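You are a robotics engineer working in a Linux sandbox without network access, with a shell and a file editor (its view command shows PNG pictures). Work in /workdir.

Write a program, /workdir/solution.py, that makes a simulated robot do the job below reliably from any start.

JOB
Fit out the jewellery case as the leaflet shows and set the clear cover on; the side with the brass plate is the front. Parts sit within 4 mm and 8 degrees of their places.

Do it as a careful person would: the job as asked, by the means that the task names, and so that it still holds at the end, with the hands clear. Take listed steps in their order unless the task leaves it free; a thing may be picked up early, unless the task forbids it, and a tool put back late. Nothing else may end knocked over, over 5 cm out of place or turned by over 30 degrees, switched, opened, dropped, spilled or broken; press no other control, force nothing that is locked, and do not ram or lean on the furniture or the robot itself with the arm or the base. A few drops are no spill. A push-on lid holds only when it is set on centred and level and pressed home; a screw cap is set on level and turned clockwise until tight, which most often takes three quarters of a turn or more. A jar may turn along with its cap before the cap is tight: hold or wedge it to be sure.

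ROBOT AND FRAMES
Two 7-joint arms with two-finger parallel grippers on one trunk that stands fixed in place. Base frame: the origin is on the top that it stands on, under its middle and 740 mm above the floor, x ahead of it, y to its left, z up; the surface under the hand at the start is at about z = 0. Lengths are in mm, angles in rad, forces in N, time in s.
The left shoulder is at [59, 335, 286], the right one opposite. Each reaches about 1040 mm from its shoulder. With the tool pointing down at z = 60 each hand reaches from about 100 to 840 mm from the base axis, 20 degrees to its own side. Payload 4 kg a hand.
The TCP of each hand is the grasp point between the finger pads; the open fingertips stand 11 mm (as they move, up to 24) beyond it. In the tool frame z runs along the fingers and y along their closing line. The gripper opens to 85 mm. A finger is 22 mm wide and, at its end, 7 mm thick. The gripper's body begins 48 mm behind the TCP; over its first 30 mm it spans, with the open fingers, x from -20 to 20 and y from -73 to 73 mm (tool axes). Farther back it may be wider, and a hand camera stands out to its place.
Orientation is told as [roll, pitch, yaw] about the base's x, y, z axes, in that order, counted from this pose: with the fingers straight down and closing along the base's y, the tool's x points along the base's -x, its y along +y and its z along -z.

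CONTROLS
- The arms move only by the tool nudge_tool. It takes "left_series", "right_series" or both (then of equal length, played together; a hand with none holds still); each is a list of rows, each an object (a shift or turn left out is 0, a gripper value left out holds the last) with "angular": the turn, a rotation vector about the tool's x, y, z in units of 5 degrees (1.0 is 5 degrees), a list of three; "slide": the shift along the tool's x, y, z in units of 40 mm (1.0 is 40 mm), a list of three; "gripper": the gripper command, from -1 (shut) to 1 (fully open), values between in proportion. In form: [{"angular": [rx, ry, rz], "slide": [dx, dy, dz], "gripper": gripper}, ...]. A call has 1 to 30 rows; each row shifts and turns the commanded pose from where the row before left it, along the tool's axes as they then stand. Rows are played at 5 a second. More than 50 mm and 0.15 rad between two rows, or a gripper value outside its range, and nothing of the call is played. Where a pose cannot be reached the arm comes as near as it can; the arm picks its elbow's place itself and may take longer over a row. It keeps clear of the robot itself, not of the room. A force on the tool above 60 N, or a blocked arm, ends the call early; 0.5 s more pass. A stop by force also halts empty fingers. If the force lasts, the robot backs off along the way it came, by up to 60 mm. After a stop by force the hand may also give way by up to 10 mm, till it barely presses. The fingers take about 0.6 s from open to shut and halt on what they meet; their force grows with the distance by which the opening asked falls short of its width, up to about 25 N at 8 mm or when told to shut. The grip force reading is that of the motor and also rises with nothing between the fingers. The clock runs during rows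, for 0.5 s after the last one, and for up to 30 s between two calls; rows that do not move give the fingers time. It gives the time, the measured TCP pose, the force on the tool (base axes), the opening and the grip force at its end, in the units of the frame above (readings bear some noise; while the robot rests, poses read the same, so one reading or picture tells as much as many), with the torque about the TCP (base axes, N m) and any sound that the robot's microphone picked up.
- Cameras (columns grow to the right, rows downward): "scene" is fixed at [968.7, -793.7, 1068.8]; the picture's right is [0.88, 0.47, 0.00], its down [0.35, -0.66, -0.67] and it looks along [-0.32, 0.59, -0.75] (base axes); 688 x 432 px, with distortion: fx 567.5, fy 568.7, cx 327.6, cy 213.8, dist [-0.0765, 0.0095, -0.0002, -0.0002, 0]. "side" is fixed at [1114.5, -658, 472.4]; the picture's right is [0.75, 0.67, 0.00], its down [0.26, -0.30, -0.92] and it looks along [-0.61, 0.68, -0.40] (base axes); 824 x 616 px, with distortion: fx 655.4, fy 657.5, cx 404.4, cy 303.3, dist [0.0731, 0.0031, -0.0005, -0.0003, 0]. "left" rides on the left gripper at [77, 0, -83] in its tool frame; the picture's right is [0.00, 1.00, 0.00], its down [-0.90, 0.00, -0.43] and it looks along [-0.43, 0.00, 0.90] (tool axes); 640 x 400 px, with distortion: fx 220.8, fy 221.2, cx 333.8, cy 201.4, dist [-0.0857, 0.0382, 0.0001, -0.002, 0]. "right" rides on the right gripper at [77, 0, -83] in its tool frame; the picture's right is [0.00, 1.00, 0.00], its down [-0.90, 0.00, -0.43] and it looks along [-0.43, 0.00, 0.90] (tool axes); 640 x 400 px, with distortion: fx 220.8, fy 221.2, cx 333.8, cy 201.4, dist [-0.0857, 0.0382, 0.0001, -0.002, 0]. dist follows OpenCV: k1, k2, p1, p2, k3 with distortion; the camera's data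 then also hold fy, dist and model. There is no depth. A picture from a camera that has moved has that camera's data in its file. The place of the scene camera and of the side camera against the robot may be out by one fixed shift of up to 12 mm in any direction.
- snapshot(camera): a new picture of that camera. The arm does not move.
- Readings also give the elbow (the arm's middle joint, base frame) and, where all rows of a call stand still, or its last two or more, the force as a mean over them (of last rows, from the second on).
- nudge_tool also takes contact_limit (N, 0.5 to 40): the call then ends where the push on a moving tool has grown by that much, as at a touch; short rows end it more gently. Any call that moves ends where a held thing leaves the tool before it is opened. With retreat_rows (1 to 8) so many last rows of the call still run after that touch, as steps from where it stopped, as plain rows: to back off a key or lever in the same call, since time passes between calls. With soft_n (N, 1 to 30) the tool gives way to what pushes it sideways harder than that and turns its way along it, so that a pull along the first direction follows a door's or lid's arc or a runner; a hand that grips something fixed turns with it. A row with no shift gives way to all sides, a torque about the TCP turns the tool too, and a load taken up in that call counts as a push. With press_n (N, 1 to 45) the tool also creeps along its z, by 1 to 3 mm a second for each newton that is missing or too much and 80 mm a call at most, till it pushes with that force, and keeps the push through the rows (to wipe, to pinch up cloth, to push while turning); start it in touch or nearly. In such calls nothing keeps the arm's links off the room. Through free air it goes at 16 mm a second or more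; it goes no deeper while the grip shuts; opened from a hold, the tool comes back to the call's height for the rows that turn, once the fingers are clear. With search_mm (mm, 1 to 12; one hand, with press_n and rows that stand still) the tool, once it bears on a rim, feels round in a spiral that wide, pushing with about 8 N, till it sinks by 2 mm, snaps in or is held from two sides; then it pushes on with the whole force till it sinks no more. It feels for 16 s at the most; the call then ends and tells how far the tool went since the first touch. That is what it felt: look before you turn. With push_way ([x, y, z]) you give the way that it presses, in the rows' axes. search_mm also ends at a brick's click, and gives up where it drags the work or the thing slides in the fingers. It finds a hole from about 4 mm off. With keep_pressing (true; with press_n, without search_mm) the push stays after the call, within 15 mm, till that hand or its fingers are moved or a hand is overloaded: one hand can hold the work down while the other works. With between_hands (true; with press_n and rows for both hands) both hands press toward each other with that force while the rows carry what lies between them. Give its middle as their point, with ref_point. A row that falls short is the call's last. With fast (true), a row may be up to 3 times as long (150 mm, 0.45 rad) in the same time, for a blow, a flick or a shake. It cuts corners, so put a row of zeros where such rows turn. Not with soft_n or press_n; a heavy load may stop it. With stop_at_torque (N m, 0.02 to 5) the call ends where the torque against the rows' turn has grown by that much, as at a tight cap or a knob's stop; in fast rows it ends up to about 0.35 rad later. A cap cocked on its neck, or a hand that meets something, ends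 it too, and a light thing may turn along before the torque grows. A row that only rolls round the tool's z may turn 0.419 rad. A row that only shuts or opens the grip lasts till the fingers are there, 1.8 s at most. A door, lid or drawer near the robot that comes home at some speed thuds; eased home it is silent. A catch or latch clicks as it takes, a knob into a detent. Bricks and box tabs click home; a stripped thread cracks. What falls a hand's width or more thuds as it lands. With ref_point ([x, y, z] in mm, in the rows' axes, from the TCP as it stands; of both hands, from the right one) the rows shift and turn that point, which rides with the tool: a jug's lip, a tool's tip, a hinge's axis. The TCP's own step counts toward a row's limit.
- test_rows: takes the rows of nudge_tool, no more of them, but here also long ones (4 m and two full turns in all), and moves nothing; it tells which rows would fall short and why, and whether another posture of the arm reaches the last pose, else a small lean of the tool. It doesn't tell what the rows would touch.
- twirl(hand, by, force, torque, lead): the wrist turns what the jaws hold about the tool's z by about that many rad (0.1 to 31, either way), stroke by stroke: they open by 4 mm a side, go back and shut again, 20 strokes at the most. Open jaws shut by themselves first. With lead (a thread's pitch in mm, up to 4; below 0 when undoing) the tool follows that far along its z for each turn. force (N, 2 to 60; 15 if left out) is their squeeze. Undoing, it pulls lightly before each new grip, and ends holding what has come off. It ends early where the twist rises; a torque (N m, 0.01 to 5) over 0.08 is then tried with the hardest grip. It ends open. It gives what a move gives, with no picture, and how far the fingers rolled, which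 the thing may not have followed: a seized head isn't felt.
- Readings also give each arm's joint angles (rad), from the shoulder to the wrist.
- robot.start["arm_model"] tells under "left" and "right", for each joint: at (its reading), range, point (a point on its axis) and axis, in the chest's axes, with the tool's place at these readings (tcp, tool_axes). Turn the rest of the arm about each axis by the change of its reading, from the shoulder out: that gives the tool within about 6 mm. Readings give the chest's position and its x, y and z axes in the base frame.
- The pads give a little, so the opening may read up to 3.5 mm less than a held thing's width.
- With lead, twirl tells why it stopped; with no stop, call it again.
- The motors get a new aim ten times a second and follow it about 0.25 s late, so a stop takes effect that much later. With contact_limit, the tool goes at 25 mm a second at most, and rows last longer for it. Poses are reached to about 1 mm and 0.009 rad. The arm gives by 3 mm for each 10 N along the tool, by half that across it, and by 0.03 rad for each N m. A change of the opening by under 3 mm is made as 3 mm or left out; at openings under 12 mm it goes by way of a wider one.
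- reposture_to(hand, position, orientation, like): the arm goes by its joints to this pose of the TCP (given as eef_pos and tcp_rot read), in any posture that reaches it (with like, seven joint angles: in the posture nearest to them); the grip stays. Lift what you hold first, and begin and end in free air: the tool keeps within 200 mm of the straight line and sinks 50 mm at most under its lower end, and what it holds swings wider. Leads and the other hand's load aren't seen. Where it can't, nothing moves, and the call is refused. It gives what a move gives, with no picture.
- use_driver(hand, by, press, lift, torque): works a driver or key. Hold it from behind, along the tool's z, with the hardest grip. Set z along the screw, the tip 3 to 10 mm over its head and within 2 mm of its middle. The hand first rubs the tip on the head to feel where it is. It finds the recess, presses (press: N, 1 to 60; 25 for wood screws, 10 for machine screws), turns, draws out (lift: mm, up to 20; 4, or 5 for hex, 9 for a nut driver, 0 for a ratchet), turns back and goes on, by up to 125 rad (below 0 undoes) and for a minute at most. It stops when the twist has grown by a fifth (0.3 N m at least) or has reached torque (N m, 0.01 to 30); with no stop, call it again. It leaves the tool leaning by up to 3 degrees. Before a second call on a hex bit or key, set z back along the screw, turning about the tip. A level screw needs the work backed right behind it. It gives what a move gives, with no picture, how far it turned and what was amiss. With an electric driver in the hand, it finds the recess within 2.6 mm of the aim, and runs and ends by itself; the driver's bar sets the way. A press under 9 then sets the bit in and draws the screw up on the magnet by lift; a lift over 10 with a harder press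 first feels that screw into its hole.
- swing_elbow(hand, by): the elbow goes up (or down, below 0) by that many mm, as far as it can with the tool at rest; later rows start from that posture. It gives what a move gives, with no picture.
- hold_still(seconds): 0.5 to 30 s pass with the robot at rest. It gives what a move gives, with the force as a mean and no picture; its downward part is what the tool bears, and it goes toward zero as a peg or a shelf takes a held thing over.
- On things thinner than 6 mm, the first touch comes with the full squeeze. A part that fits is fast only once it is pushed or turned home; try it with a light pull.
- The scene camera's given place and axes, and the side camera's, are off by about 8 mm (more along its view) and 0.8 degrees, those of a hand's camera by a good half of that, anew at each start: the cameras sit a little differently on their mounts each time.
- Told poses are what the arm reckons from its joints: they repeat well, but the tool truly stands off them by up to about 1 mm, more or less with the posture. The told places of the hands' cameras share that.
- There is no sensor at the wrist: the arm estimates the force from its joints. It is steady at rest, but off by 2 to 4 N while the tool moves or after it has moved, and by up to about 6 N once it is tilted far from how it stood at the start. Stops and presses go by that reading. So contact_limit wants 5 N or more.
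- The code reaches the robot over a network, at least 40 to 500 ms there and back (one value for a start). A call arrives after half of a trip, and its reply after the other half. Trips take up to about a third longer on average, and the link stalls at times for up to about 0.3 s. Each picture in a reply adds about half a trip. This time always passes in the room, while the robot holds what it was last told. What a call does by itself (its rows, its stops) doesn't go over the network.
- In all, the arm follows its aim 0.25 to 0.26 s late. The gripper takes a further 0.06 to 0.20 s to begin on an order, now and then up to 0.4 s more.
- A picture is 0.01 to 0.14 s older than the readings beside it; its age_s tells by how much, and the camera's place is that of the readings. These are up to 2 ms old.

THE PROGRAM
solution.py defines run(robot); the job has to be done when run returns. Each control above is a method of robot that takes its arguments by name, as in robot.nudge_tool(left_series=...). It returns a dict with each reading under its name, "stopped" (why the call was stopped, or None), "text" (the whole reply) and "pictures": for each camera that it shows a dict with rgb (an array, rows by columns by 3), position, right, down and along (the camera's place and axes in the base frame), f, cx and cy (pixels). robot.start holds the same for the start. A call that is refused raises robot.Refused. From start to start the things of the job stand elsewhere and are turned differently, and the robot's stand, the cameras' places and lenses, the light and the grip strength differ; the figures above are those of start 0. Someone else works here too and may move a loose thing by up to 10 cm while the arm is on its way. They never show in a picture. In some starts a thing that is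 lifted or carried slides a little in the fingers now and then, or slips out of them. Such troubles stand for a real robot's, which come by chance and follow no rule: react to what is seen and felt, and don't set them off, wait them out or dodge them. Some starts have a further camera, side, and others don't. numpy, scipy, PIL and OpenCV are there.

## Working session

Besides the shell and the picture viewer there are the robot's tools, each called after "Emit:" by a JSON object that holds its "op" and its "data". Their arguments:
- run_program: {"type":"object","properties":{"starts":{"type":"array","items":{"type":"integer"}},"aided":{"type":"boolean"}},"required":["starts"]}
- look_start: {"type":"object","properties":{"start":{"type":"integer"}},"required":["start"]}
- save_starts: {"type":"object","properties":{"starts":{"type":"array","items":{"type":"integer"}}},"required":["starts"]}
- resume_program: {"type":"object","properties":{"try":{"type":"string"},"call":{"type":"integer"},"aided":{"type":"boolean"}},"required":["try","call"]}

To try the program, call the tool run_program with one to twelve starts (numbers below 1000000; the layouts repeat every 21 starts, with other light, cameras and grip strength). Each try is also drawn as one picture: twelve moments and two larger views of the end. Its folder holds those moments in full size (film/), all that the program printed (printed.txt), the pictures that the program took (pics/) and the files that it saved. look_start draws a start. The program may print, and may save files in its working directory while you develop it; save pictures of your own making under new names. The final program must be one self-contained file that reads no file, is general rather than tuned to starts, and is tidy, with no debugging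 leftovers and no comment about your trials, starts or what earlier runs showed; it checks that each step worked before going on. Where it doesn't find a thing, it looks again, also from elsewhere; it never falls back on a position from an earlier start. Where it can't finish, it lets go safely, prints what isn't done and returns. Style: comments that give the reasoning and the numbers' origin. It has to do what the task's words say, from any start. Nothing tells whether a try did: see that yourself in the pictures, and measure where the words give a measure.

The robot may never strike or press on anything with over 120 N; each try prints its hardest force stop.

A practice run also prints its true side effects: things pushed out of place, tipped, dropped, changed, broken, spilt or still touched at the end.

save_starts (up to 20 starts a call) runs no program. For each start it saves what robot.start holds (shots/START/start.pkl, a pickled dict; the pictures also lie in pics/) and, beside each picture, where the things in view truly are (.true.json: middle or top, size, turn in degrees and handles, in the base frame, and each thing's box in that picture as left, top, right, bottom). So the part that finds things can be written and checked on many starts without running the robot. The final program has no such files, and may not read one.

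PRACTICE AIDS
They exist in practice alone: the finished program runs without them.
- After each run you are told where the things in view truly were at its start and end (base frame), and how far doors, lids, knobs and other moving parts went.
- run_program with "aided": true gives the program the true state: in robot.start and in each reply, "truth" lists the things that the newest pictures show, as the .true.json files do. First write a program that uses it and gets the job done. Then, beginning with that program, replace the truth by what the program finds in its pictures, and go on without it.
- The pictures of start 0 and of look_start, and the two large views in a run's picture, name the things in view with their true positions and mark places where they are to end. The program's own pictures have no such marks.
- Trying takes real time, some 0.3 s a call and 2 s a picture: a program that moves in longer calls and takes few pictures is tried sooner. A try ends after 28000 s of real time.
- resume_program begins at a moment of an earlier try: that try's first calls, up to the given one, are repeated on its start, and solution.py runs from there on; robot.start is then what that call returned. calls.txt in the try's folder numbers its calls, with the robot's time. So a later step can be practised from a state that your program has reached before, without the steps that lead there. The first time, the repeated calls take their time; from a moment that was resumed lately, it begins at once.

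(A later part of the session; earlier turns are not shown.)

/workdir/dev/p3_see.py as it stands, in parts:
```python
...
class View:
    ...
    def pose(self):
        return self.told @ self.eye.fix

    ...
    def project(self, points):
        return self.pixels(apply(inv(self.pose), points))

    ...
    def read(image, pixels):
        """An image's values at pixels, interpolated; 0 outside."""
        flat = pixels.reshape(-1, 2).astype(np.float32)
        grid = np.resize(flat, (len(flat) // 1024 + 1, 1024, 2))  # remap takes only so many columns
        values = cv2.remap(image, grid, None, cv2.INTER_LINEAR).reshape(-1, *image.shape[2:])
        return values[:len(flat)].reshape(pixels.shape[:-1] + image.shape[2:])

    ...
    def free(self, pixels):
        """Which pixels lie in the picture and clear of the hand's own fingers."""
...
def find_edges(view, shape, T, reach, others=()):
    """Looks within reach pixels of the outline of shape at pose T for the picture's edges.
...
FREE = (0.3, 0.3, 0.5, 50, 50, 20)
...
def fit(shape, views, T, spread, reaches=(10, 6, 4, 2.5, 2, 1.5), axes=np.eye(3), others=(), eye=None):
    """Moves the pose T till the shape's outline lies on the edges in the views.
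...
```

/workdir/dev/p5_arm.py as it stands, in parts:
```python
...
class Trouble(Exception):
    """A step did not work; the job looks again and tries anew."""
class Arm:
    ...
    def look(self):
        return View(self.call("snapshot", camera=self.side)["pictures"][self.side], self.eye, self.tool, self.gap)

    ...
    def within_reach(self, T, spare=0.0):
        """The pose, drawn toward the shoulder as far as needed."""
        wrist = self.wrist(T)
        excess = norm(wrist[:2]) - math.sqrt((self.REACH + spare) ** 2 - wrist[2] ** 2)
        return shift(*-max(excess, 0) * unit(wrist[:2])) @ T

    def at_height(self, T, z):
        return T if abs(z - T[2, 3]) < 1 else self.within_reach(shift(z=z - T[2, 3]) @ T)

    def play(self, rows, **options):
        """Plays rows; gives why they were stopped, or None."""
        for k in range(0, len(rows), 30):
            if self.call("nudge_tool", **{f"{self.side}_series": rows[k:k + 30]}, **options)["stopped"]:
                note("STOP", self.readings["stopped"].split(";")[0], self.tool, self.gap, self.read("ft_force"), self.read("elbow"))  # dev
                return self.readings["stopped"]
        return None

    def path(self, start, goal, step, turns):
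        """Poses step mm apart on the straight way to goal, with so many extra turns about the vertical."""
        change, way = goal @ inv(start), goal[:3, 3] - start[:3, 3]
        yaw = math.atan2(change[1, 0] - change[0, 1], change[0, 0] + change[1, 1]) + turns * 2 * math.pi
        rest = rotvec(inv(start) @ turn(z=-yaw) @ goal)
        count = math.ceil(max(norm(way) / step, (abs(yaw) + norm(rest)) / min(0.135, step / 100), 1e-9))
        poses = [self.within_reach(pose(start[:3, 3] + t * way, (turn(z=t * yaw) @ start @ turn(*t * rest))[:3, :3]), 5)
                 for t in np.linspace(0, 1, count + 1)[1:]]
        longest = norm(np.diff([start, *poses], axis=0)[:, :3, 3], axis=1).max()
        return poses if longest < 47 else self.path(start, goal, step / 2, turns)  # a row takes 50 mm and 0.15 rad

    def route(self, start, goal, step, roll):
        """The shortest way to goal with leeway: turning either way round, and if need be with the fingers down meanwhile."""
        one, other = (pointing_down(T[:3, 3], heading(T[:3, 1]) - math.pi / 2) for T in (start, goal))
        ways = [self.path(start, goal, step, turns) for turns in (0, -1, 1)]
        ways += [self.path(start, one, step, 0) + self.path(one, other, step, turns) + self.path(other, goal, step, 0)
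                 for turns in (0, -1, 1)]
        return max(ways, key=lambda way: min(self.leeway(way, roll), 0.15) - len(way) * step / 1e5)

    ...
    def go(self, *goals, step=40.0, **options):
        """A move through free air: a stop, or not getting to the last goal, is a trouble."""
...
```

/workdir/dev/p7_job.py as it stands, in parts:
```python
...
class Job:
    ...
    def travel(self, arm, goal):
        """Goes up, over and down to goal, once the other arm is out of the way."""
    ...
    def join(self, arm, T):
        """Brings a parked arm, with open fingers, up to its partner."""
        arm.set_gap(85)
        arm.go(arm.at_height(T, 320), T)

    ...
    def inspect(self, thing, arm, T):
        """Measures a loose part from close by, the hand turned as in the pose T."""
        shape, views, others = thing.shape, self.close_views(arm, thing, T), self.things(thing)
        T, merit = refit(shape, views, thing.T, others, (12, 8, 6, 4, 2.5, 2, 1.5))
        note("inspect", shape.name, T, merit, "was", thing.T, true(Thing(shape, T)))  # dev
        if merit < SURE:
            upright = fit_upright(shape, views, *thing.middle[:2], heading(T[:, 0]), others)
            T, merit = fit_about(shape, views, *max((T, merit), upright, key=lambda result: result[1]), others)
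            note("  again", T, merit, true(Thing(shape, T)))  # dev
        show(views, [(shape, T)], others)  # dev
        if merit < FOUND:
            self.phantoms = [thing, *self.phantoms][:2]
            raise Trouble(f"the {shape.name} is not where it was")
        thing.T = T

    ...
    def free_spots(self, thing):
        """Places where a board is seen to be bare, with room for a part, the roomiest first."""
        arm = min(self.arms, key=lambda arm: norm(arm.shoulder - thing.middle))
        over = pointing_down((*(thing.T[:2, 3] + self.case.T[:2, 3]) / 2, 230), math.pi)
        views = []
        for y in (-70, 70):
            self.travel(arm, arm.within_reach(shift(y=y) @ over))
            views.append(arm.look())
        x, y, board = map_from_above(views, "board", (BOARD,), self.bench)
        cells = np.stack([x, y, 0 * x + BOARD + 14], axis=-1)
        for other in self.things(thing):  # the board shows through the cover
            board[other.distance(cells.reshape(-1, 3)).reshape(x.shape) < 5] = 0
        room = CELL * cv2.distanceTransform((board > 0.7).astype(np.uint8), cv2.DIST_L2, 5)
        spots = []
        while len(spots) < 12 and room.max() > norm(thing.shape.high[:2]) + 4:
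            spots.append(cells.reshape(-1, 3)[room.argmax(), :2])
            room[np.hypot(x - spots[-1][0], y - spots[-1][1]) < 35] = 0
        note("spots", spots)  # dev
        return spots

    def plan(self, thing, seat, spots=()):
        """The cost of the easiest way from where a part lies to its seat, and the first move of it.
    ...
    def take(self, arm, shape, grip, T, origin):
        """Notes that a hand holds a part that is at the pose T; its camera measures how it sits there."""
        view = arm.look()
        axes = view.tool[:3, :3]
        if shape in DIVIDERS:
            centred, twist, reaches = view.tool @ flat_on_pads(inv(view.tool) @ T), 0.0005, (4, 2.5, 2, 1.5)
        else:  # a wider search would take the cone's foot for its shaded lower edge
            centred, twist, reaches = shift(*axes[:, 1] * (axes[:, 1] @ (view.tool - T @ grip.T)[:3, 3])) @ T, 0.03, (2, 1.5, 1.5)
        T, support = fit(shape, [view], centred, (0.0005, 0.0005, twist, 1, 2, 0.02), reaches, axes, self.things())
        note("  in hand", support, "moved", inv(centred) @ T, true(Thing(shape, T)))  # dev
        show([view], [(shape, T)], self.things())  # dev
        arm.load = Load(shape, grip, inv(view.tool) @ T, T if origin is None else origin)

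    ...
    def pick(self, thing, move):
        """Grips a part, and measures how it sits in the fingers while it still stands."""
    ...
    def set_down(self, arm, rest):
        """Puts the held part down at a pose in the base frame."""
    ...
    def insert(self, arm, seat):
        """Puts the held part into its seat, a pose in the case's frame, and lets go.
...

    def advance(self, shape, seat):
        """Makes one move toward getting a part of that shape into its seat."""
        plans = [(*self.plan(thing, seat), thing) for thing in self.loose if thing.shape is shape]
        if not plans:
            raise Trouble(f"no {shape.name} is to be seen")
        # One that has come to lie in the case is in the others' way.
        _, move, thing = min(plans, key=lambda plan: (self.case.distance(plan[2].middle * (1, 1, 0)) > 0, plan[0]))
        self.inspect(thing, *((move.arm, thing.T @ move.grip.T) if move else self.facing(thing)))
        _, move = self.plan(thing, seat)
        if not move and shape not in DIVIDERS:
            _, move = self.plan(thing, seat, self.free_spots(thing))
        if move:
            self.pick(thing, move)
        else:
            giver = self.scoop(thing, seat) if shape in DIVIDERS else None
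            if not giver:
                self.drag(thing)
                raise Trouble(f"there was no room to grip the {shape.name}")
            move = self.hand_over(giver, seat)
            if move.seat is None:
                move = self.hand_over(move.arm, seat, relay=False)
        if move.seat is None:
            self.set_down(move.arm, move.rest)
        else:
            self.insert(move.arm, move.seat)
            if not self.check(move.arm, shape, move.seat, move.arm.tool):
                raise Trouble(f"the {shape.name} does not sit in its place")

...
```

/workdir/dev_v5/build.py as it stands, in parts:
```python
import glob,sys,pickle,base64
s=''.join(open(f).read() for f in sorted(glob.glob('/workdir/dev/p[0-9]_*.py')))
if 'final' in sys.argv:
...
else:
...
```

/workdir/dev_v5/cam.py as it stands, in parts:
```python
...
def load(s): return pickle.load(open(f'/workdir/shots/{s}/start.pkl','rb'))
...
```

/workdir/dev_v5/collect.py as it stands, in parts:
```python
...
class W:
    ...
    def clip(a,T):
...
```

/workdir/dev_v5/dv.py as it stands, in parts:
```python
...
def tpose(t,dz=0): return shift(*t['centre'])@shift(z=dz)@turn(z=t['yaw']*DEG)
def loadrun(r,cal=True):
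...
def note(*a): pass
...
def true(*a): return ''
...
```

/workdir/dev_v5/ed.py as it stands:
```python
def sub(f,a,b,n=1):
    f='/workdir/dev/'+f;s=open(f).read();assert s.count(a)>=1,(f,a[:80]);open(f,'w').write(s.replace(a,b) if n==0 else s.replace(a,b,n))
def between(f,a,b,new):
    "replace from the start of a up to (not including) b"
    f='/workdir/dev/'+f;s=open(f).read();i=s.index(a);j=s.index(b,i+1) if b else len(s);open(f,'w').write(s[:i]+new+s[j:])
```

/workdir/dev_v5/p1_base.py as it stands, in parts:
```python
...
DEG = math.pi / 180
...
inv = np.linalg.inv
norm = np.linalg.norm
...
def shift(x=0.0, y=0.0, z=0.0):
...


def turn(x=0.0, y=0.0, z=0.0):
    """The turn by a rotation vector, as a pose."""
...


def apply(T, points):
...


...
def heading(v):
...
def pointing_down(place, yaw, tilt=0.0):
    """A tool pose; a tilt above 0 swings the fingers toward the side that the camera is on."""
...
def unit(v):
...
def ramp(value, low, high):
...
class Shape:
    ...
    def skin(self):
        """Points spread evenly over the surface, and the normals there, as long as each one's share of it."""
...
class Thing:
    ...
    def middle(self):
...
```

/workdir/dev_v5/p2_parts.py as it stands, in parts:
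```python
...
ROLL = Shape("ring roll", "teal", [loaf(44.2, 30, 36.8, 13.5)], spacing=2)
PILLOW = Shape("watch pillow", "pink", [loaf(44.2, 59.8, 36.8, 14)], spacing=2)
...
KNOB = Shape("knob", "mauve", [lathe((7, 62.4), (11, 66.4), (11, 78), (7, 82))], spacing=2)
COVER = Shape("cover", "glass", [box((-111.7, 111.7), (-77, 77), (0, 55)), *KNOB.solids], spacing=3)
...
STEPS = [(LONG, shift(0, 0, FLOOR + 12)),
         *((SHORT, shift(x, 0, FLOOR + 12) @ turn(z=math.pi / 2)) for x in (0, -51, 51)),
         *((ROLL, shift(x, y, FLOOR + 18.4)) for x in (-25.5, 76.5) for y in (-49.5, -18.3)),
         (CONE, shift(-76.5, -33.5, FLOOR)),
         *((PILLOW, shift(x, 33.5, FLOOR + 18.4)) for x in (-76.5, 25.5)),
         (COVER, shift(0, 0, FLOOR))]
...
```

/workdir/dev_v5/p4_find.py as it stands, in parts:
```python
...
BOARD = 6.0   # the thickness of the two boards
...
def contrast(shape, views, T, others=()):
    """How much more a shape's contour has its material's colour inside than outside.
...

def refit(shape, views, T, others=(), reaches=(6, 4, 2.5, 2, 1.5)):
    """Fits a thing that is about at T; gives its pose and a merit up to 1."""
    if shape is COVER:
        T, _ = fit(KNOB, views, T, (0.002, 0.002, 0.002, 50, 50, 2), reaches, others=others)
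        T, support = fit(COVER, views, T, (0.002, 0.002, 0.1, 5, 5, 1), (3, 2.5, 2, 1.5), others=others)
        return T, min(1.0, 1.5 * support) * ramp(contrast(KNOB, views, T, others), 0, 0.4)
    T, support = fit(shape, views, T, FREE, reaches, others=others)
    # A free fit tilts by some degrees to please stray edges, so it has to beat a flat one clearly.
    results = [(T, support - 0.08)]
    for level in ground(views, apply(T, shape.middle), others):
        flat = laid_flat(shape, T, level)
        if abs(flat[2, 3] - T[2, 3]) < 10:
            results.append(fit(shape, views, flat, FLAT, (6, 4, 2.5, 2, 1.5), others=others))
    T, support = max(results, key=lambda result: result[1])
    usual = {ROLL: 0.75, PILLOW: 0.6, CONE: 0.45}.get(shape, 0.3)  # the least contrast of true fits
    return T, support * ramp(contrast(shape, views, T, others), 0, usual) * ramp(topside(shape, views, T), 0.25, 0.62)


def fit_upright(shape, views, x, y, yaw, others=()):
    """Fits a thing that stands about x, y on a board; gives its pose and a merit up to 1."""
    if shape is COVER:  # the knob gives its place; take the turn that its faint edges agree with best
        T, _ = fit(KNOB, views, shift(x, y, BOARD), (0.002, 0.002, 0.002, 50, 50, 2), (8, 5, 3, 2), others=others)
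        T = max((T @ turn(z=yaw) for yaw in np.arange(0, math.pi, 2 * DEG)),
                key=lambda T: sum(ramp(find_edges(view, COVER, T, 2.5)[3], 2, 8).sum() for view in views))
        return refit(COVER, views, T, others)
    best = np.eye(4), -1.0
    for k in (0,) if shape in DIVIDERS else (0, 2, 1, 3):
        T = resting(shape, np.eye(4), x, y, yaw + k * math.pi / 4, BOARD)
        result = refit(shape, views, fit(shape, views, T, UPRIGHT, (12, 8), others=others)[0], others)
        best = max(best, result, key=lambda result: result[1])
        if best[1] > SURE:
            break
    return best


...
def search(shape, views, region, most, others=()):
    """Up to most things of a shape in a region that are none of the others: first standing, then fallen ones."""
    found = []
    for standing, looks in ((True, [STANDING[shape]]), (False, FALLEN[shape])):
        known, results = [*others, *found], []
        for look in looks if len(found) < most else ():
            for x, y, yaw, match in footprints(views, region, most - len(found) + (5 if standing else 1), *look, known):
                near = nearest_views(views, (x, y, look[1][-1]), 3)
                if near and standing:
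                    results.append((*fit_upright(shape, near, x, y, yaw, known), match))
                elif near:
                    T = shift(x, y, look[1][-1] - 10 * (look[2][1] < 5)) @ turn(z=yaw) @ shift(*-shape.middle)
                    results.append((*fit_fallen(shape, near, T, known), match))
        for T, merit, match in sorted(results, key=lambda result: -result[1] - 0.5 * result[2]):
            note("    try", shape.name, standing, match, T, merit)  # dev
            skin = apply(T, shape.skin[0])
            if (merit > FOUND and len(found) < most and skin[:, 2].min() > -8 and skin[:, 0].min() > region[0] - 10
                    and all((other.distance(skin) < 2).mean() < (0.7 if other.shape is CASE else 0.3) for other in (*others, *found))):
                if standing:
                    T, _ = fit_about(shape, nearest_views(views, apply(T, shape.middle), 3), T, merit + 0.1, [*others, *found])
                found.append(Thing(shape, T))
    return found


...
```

```bash
cd /workdir; python3 - <<'P'
import re,glob
for r in sorted(glob.glob('runs/024_*')):
    L=open(r+'/log.txt').read().splitlines();row=None
    for l in L:
        if '====' in l: step=l.split()[3]
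        if 'gripped' in l: roll='ring roll' in l;n=[]
        if 'in hand' in l and roll: ih=re.search(r'hand (\S+) moved (<.*?>)',l).groups()
        if ' case ' in l: ce=re.search(r'ERR\((.*?) tilt',l)
        if 'miss' in l and roll: ms=re.search(r'ERR\((.*?)\)',l)[1];c0=ce[1]
        if 'inserted' in l and roll: n.append('%.0f'%float(l.split()[5]))
        if 'check' in l and roll and n:
            ck=re.search(r'<(\S+ \S+) \S+\|\S+ \S+ (\S+)>',l)
            print(r[-7:],step,'part',ms,'case',c0,'|',' '.join(n),'| ends',ck.groups());n=[]
P
```

```text
start12 4 part 0 -1 0|-1 tilt 0/0 case 1 0 -0|0 | -0 | ends ('-0.7 -0.1', '-0.2')
start12 5 part -0 1 1|-1 tilt 0/1 case -0 -0 -0|-1 | 1 | ends ('-0.0 0.6', '0.1')
start12 6 part -1 -1 -1|0 tilt 0/0 case 0 -1 0|-1 | -1 | ends ('-0.6 0.9', '-0.5')
start12 7 part -1 1 -1|1 tilt 0/1 case -0 -1 0|-1 | 27 30 30 29 29 -0 | ends ('-0.6 -0.3', '-0.3')
start27 4 part -1 -1 0|0 tilt 0/0 case 0 -0 0|0 | -1 | ends ('0.8 0.8', '0.3')
start27 5 part -0 0 -0|1 tilt 0/2 case 0 -1 0|0 | 0 | ends ('-0.8 0.6', '0.1')
start27 6 part -1 -0 0|0 tilt 0/1 case 1 -1 0|1 | -1 | ends ('0.4 1.0', '-0.1')
start27 7 part -1 -1 -0|0 tilt 0/1 case 0 -1 0|0 | 27 29 30 28 29 -0 | ends ('0.6 0.8', '-0.4')
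start28 4 part 0 -1 -0|1 tilt 0/2 case 1 -1 0|-0 | 0 | ends ('0.4 0.8', '-0.3')
start28 5 part 0 -0 -0|-0 tilt 0/0 case 1 -1 0|-0 | -2 | ends ('0.3 0.1', '0.0')
start28 6 part 0 1 1|-0 tilt 0/1 case -1 1 -0|-0 | 1 | ends ('0.2 -0.8', '0.2')
_start3 4 part -0 -0 0|0 tilt 0/1 case -0 0 1|0 | -0 | ends ('-0.3 0.5', '-0.3')
_start3 5 part -0 -1 -1|0 tilt 0/1 case 0 -0 0|0 | -1 | ends ('0.6 0.5', '-0.8')
_start3 6 part -2 -0 0|-1 tilt 0/0 case -0 0 -0|0 | 0 | ends ('-0.8 -0.7', '0.1')
_start3 7 part -1 -0 -0|-1 tilt 0/0 case 0 -0 -0|0 | 22 22 23 -0 | ends ('0.5 -0.1', '0.6')
start59 4 part -0 0 1|1 tilt 0/1 case 0 0 0|-0 | -0 | ends ('-0.2 0.8', '-0.4')
start59 5 part 0 -0 -0|0 tilt 0/0 case 0 0 0|-0 | 25 -2 | ends ('0.8 1.3', '-0.2')
start59 6 part -1 0 -1|1 tilt 0/0 case 0 0 0|-0 | -1 | ends ('0.5 0.7', '-0.2')
start59 7 part -1 -1 0|-1 tilt 0/0 case 1 1 -0|0 | 28 0 | ends ('1.1 0.7', '0.4')
start60 4 part -2 0 -1|-1 tilt 0/0 case -1 2 1|-0 | -1 | ends ('0.8 0.8', '0.6')
start60 5 part -1 1 -0|-0 tilt 0/0 case -0 2 0|0 | -1 | ends ('0.4 0.5', '0.6')
start60 6 part -1 1 0|1 tilt 0/2 case 0 1 1|0 | -0 | ends ('0.4 2.2', '-0.0')
start60 7 part -2 1 -1|0 tilt 0/0 case -0 2 0|0 | 27 27 22 27 28 23 -1 | ends ('0.2 1.2', '0.2')
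start61 4 part -2 -0 -1|-1 tilt 0/0 case -1 -1 0|-0 | -1 | ends ('0.3 0.4', '1.4')
start61 5 part -1 0 -0|0 tilt 0/1 case -1 -0 0|0 | -1 | ends ('-0.8 0.4', '-0.1')
start61 6 part -0 -1 1|-0 tilt 0/3 case -1 0 1|0 | 0 | ends ('0.9 2.4', '0.9')
start61 7 part -2 -1 1|0 tilt 0/1 case -1 0 0|0 | 28 -0 | ends ('-0.7 -0.5', '0.1')
start65 4 part 0 -2 -0|0 tilt 0/0 case -1 0 0|-0 | -1 | ends ('-0.7 0.6', '0.2')
start65 5 part 0 -1 -0|-0 tilt 0/0 case -0 -0 -0|0 | -1 | ends ('0.6 0.5', '0.2')
start65 6 part -0 0 1|0 tilt 0/2 case -1 0 0|0 | 0 | ends ('0.4 1.2', '0.5')
start65 7 part 1 -1 -1|0 tilt 0/1 case -0 0 0|0 | -1 | ends ('0.9 0.9', '-0.3')
```

```bash
cd /workdir; python3 - <<'P'
import re,glob,cv2,numpy as np
ims=[]
for r in ('024_start12','024_start27','024_start60','024_start3'):
    L=open(f'runs/{r}/log.txt').read().splitlines()
    for i,l in enumerate(L):
        if '====' in l: step=l.split()[3]
        if 'inserted' in l and step=='7':
            p=[m for m in L[:i] if 'pic s' in m][-1].split();print(r,p[-3:],[m[:110] for m in L[i-4:i] if 'miss' in m or 'STOP' in m][0]);ims.append(cv2.imread(f'runs/{r}/{p[-3]}.jpg')[200:680,400:960]);break
cv2.imwrite('v/a.jpg',cv2.resize(np.vstack([np.hstack(ims[:2]),np.hstack(ims[2:])]),None,fx=1.15,fy=1.15))
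P
```

```text
024_start12 ['s096', 'view', '143'] 633 1593s   miss <-0.8 -0.7 -0.0|-0.2 0.2 0.1> ERR(-1 1 -1|1 tilt 0/1)
024_start27 ['s073', 'view', '96'] 408 1228s   miss <0.9 0.0 0.2|0.1 -0.0 -0.0> ERR(-1 -1 -0|0 tilt 0/1)
024_start60 ['s069', 'view', '84'] 348 821s   miss <-0.3 0.7 -0.3|0.1 0.2 -0.2> ERR(-2 1 -1|0 tilt 0/0)
024_start3 ['s077', 'view', '96'] 432 1091s   miss <0.2 -0.0 -0.2|-0.2 0.2 0.1> ERR(-1 -0 -0|-1 tilt 0/0)
```

View /workdir/v/a.jpg

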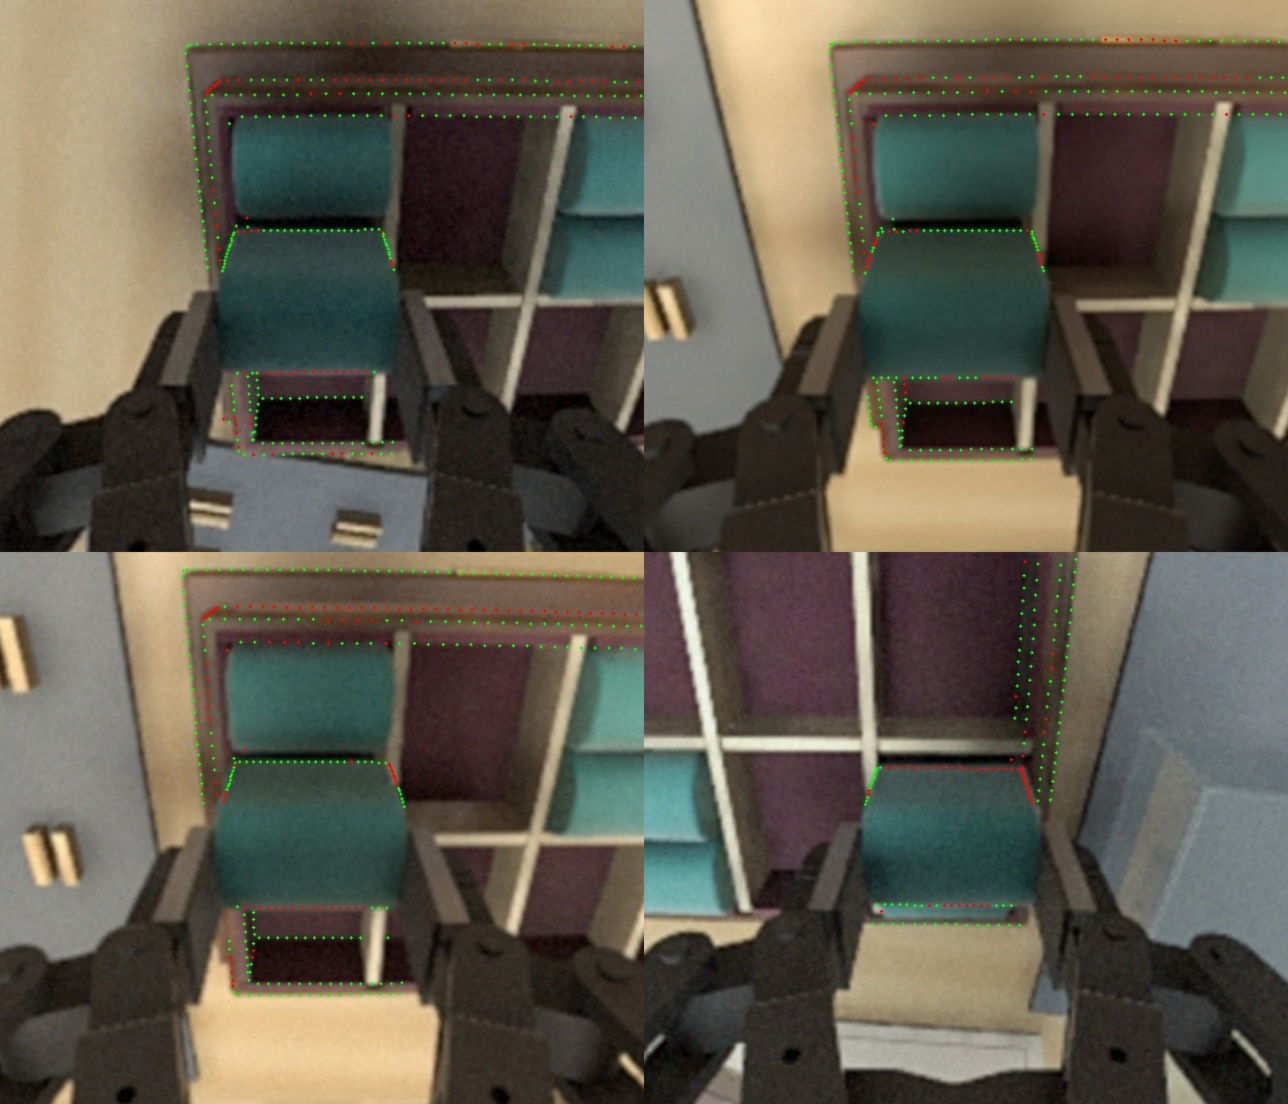

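```bash
cd /workdir/dev; cat > t53.py <<'P'
from dv import *
import re,glob
rows=collections.defaultdict(list)
for r in sorted(glob.glob('/workdir/runs/02[34]_*')+glob.glob('/workdir/runs/019_*')):
    if not os.path.exists(r+'/data.pkl'): continue
    d=pickle.load(open(r+'/data.pkl','rb'));ck=pickle.load(open(r+'/ck.pkl','rb'));L=open(r+'/log.txt').read().splitlines();done=set()
    for i,l in enumerate(L):
        if '====' in l: step=int(l.split()[3]);C=ck[int(l.split()[0])]['case']
        if 'inserted' in l and 4<=step<=10 and step not in done and 'miss' in L[i-1]+L[i-2]:
            done.add(step);k=int([m for m in L[:i] if 'pic s' in m][-1].split()[-1]);p=d['pics'][k];tr=p['truth']
            c=[t for t in tr if t['name']=='jewellery case'][0];T=pose(c['centre'],C[:3,:3])
            ms=re.search(r'miss <(\S+) (\S+) (\S+)\|',[m for m in L[:i] if 'miss' in m][-1]);
            sh,seat=STEPS[step];q=[apply(inv(T),t['centre']) for t in tr if t['name']==sh.name]
            held=min(q,key=lambda a:norm(a[:2]-seat[:2,3]))[:2]-seat[:2,3]
            tcp=apply(inv(T),p['tool'][:3,3])[:2]-seat[:2,3];cam=(inv(T)@p['tool'])[:2,0]
            first=min(q,key=lambda a:norm(a[:2]-STEPS[step-1][1][:2,3]))[:2]-STEPS[step-1][1][:2,3] if step in(5,7) else np.zeros(2)
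            rows[step].append([*held,*first,cam[1],float(l.split()[5])>15])
    del d
for s,a in sorted(rows.items()):
    a=np.array(a,float);print(s,len(a),'fail',a[:,5].sum(),'held',a[:,:2].mean(0),'sd',a[:,:2].std(0),'first',a[:,2:4].mean(0),a[:,2:4].std(0),'| cam front y',a[a[:,4]<0,1].mean().round(2),'back',a[a[:,4]>0,1].mean().round(2))
    if s in(5,7): print(a[a[:,5]>0].round(1))
P
python3 t53.py 2>&1 | grep -v Warn
```

```text
4 20 fail 0.0 held [ 0.14 -0.25] sd [0.7  1.19] first [0. 0.] [0. 0.] | cam front y -0.82 back 1.09
5 20 fail 7.0 held [-0.11  0.02] sd [0.7  1.05] first [0.38 0.19] [0.59 0.92] | cam front y -0.39 back 0.98
[[-0.7 -2.2  0.5 -0.3 -1.   1. ]
 [ 0.5 -0.7  0.4 -0.5 -1.   1. ]
 [-0.4  0.6  0.3  2.6 -1.   1. ]
 [-1.6 -1.1  0.6 -0.3 -1.   1. ]
 [ 0.3 -0.4  0.9 -1.2  1.   1. ]
 [ 0.8 -1.1  0.3  1.1 -1.   1. ]
 [-0.2 -0.9 -0.1  0.3 -1.   1. ]]
6 20 fail 0.0 held [-0.06 -0.13] sd [0.65 0.79] first [0. 0.] [0. 0.] | cam front y -0.28 back 0.47
7 18 fail 10.0 held [ 0.41 -0.42] sd [0.75 1.06] first [0.06 0.56] [0.66 0.68] | cam front y -0.63 back 1.32
[[ 1.  -1.1  1.2 -0.1 -1.   1. ]
 [ 0.3  0.1  0.5  1.5 -1.   1. ]
 [-1.2 -1.2  0.8  0.8 -1.   1. ]
 [-0.1 -0.9  0.6  1.3 -1.   1. ]
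 [ 1.2 -0.9 -0.4 -0.1 -1.   1. ]
 [ 0.6 -0.9  0.1  0.3 -1.   1. ]
 [ 0.2  0.9 -1.3  0.1  1.   1. ]
 [ 1.1 -1.4  0.4 -0.2 -1.   1. ]
 [ 0.7 -0.5  0.2  0.6 -1.   1. ]
 [ 1.2 -0.2  0.7  1.8 -1.   1. ]]
8 17 fail 2.0 held [ 0.39 -0.03] sd [1.22 0.77] first [0. 0.] [0. 0.] | cam front y -0.12 back 0.11
9 16 fail 0.0 held [0.37 0.18] sd [1.05 0.81] first [0. 0.] [0. 0.] | cam front y -0.15 back 0.73
10 16 fail 0.0 held [0.92 0.01] sd [1.63 0.59] first [0. 0.] [0. 0.] | cam front y -0.02 back 0.05
```

```bash
cd /workdir; python3 - <<'P'
import sys;sys.path.insert(0,'dev')
from ed import *
sub('p5_arm.py','one, other = (pointing_down(T[:3, 3], heading(T[:3, 1]) - math.pi / 2) for T in (start, goal))','one, other = (self.within_reach(pointing_down(T[:3, 3], heading(T[:3, 1]) - math.pi / 2)) for T in (start, goal))')
sub('p5_arm.py','return poses if longest < 47 else','return poses if longest < 47 or step < 3 else')
sub('p2_parts.py','for y in (-49.5, -18.3))','for y in (-49.5, -18))')
sub('p7_job.py','''        note("  in hand", support''','''        if shape in (ROLL, PILLOW):  # seen from this one side, a cushion fits 0.7 mm too far from the camera
            T = shift(*0.7 * axes[:, 0]) @ T
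        note("  in hand", support''')
P
cd dev; cat > t54.py <<'P'
from dv import *
import re,glob
ims=[]
for r in sorted(glob.glob('/workdir/runs/02[34]_*')):
    if not os.path.exists(r+'/data.pkl') or 'covered' not in open(r+'/printed.txt').read(): continue
    V,eyes,tr=loadrun(os.path.basename(r));d=pickle.load(open(r+'/data.pkl','rb'))
    t=[t for t in d['pics'][-1]['truth'] if t['name']=='case cover'][0];T=tpose(t,-41);L=[]
    for v in V[-3:-1]:
        pts=apply(T,KNOB.skin[0]*(.6,.6,1));px=v.project(pts);px=px[v.free(px)]
        k=[np.median(v.read(a,px)) for a in v.ratios]
        L.append('knob %5.2f %5.2f %5.2f'%tuple(k))
    print(r[-7:],L)
    v=V[-2];q=v.project(apply(T,(0,0,60))).astype(int);x0=np.clip(q[0]-130,0,380);y0=np.clip(q[1]-100,0,200)
    ims.append((255*(v.rgb/255)**.8)[y0:y0+200,x0:x0+260,::-1].astype(np.uint8))
cv2.imwrite('/workdir/v/a.jpg',np.vstack([np.hstack(ims[:5]),np.hstack(ims[5:10])]))
print([ (t['name'],t['size']) for t in tr if 'board' in t['name'] or 'rack' in t['name']])
P
python3 t54.py; grep -A8 "==== 11" ../runs/024_start61/log.txt | grep -v pic | cut -c1-160;  grep -B4 "inserted, short by 26.96" ../runs/024_start61/log.txt | grep -v pic | cut -c1-160; python3 -c "
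import json,glob
for f in glob.glob('/workdir/shots/3/pics/*scene.true.json'):
    d=json.load(open(f));d=d if isinstance(d,list) else d.get('things',d)
    print([(t['name'],t['size']) for t in d if 'board' in t['name'] or 'rack' in t['name']])"
```

```text
start26 ['knob  0.19  0.32 -0.71', 'knob  0.19  0.30 -0.66']
start44 ['knob  0.20  0.35 -0.70', 'knob  0.27  0.35 -0.51']
start53 ['knob  0.23  0.31 -0.76', 'knob  0.20  0.30 -0.71']
start60 ['knob  0.22  0.28 -0.72', 'knob  0.20  0.27 -0.59']
start12 ['knob  0.16  0.32 -0.69', 'knob  0.10  0.35 -0.64']
start27 ['knob  0.25  0.30 -0.75', 'knob  0.21  0.28 -0.70']
_start3 ['knob  0.18  0.29 -0.70', 'knob  0.18  0.29 -0.65']
start59 ['knob  0.21  0.34 -0.70', 'knob  0.22  0.32 -0.67']
start60 ['knob  0.22  0.27 -0.75', 'knob  0.26  0.27 -0.51']
start61 ['knob  0.25  0.30 -0.72', 'knob  0.21  0.29 -0.68']
start65 ['knob  0.21  0.33 -0.67', 'knob  0.19  0.31 -0.62']
[('cover board', [250.0, 300.0, 6.0]), ('divider rack', [250.0, 300.0, 15.0])]
527 1212s ==== 11 cover
527 1212s   plan 10.22 
539 1231s inspect cover <481.1 -284.9 5.9|0.1 0.1 90.1> 1.00 was <481.7 -285.2 5.0|0.1 0.0 90.1> ERR(-1 0 -0|0 tilt 0/0)
539 1231s   plan 10.24 
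543 1236s gripped cover 22.00 29.8 <481.3 -284.9 92.3|179.9 0.2 0.3> [-0.2 -0.9  0.1]
544 1238s   in hand 0.75 moved <0.8 -0.2 -0.0|0.0 0.0 -0.1> ERR(-1 1 -0|0 tilt 0/0)
551 1250s   case 0.72 <0.0 0.0 -0.2|-0.0 0.0 0.0> ERR(-1 0 -0|-0 tilt 0/0)
551 1250s   miss <-0.6 0.2 -0.0|0.2 -0.1 -0.1> ERR(0 1 1|2 tilt 0/0)
552 1255s STOP stopped in row 19 (right hand): the force on the tool changed by as much as was asked <495.6 -16.2 125.7|179.9 0.2 -4.1> 22.00 [-1.4 -0.8 -3.7] [
552 1255s   inserted, short by 26.96 0.00 [0 0] [-1.4 -0.8 -3.7] 22.00
[('cover board', [250.0, 300.0, 6.0]), ('divider rack', [250.0, 300.0, 15.0])]
```

View /workdir/v/a.jpg

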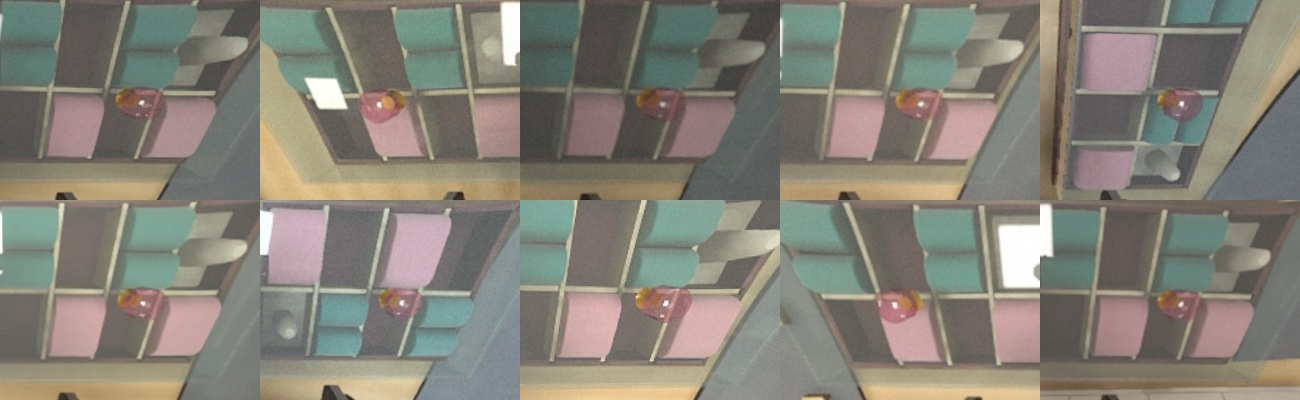

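```bash
cd /workdir; python3 - <<'P'
import sys;sys.path.insert(0,'dev')
from ed import *
f='p4_find.py'
between(f,'''    if shape is COVER:
        T, _ = fit(KNOB, views, T, (0.002, 0.002, 0.002, 50, 50, 2), reaches''','''    T, support = fit(shape, views, T, FREE, reaches, others=others)''','''    if shape is COVER:
        T, knob = fit(KNOB, views, T, (0.002, 0.002, 0.002, 50, 50, 5), reaches, others=others)
        T, support = fit(COVER, views, T, (0.002, 0.002, 0.1, 5, 5, 1), (3, 2.5, 2, 1.5), others=others)
        # On the case it may lean, which the round knob doesn't show; then the knob alone has to do.
        support = max(min(1.0, 1.5 * support), 0.8 * knob * on_case(T))
        return T, support * ramp(contrast(KNOB, views, T, others), 0, 0.4)
''')
sub(f,'''def refit(shape''','''def on_case(cover):
    """Whether the cover, at that pose, is too high to stand on a board."""
    return cover[2, 3] > BOARD + 4


def refit(shape''')
between(f,'def fit_upright(','''    best = np.eye(4), -1.0''','''def fit_cover(views, knob, others=()):
    """Fits the cover with its knob about at that place; takes the turn that its faint edges agree with best."""
    T, _ = fit(KNOB, views, shift(*knob - KNOB.middle), (0.002, 0.002, 0.002, 50, 50, 5), (8, 5, 3, 2), others=others)
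    T = max((T @ turn(z=yaw) for yaw in np.arange(0, math.pi, 2 * DEG)),
            key=lambda T: sum(ramp(find_edges(view, COVER, T, 2.5)[3], 2, 8).sum() for view in views))
    return refit(COVER, views, T, others)


def fit_upright(shape, views, x, y, yaw, others=()):
    """Fits a thing that stands about x, y on a board; gives its pose and a merit up to 1."""
''')
sub(f,'''                if near and standing:
''','''                if near and shape is COVER:
                    results.append((*fit_cover(near, np.array([x, y, look[1][-1]]), known), match))
                elif near and standing:
''')
f='p7_job.py'
sub(f,'''            upright = fit_upright(shape, views, *thing.middle[:2], heading(T[:, 0]), others)
''','''            upright = (fit_cover(views, apply(thing.T, KNOB.middle), others) if shape is COVER
                       else fit_upright(shape, views, *thing.middle[:2], heading(T[:, 0]), others))
''')
sub(f,'room.max() > norm(thing.shape.high[:2]) + 4:','room.max() > min(norm(thing.shape.high[:2]) + 4, 70):')
sub(f,'''        _, move = self.plan(thing, seat)
        if not move and shape''','''        if shape is COVER and on_case(thing.T):
            return self.take_off(thing)
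        _, move = self.plan(thing, seat)
        if not move and shape''')
sub(f,'''    def advance(self, shape, seat):''','''    def take_off(self, cover):
        """Stands a cover that has come down askew on a board again, where its turn can be measured."""
        for spot in self.free_spots(cover):
            _, move = self.plan(cover, inv(self.case.T) @ shift(*spot, BOARD) @ turn(z=math.pi / 2))
            if move:
                self.pick(cover, move)
                move.arm.go(move.arm.at_height(move.arm.tool, 220), step=10)  # an edge may hang 45 mm low
                return self.set_down(move.arm, self.case.T @ move.seat)
        raise Trouble("there is no room for the cover")

    def advance(self, shape, seat):''')
P
cat > dev/extra.py <<'P'

# ---- scenario: drop parts on purpose, then go on as usual
import random
_line_up=Job.line_up;_rng=[None];_todo=[]
def _line_up2(self,arm,seat,rise):
    if _rng[0] is None:
        _rng[0]=rng=random.Random(int(1000*abs(_start_x[0])));_todo.extend(_PLAN(rng))
    rng=_rng[0]
    if _todo and _todo[0][0]<=len(self.seated):
        _,lo,hi=_todo.pop(0);a=arm.tool;b=self.case.T@shift(z=rise+20)@seat@inv(arm.load.held)
        ps=[a]+arm.route(a,b,10,arm.roll);f=rng.uniform(lo,hi);g=ps[int(f*(len(ps)-1))].copy();g[2,3]=b[2,3]
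        self.travel(arm,arm.within_reach(g));d=inv(arm.tool)[:3,:3]@unit((b-a)[:3,3]*(1,1,0))*rng.choice((.2,.5))
        nm=arm.load.shape.name;w=arm.load.grip.width;arm.load=None;arm.play([{'slide':d.tolist(),'gripper':min(1,(w+25)/42.5-1)},{'slide':d.tolist()},{},{},{}]);arm.asked=w+25
        note('DROP',nm,f,arm.tool);raise Trouble('dropped on purpose: '+nm)
    return _line_up(self,arm,seat,rise)
Job.line_up=_line_up2
_start_x=[0];_run0=_run
def _run(robot):
    _start_x[0]=robot.start['left_eef_pos'][0];_run0(robot)
def _PLAN(rng): return [(rng.choice((0,0,1,2,3)),0.1,0.85),(rng.choice((4,5,6,7)),0.2,0.9),(8,0.1,0.85),(rng.choice((9,10)),0.1,0.85),(11,0.35,0.9)]
P
python3 dev/build.py extra
```

```text
1809 lines
```

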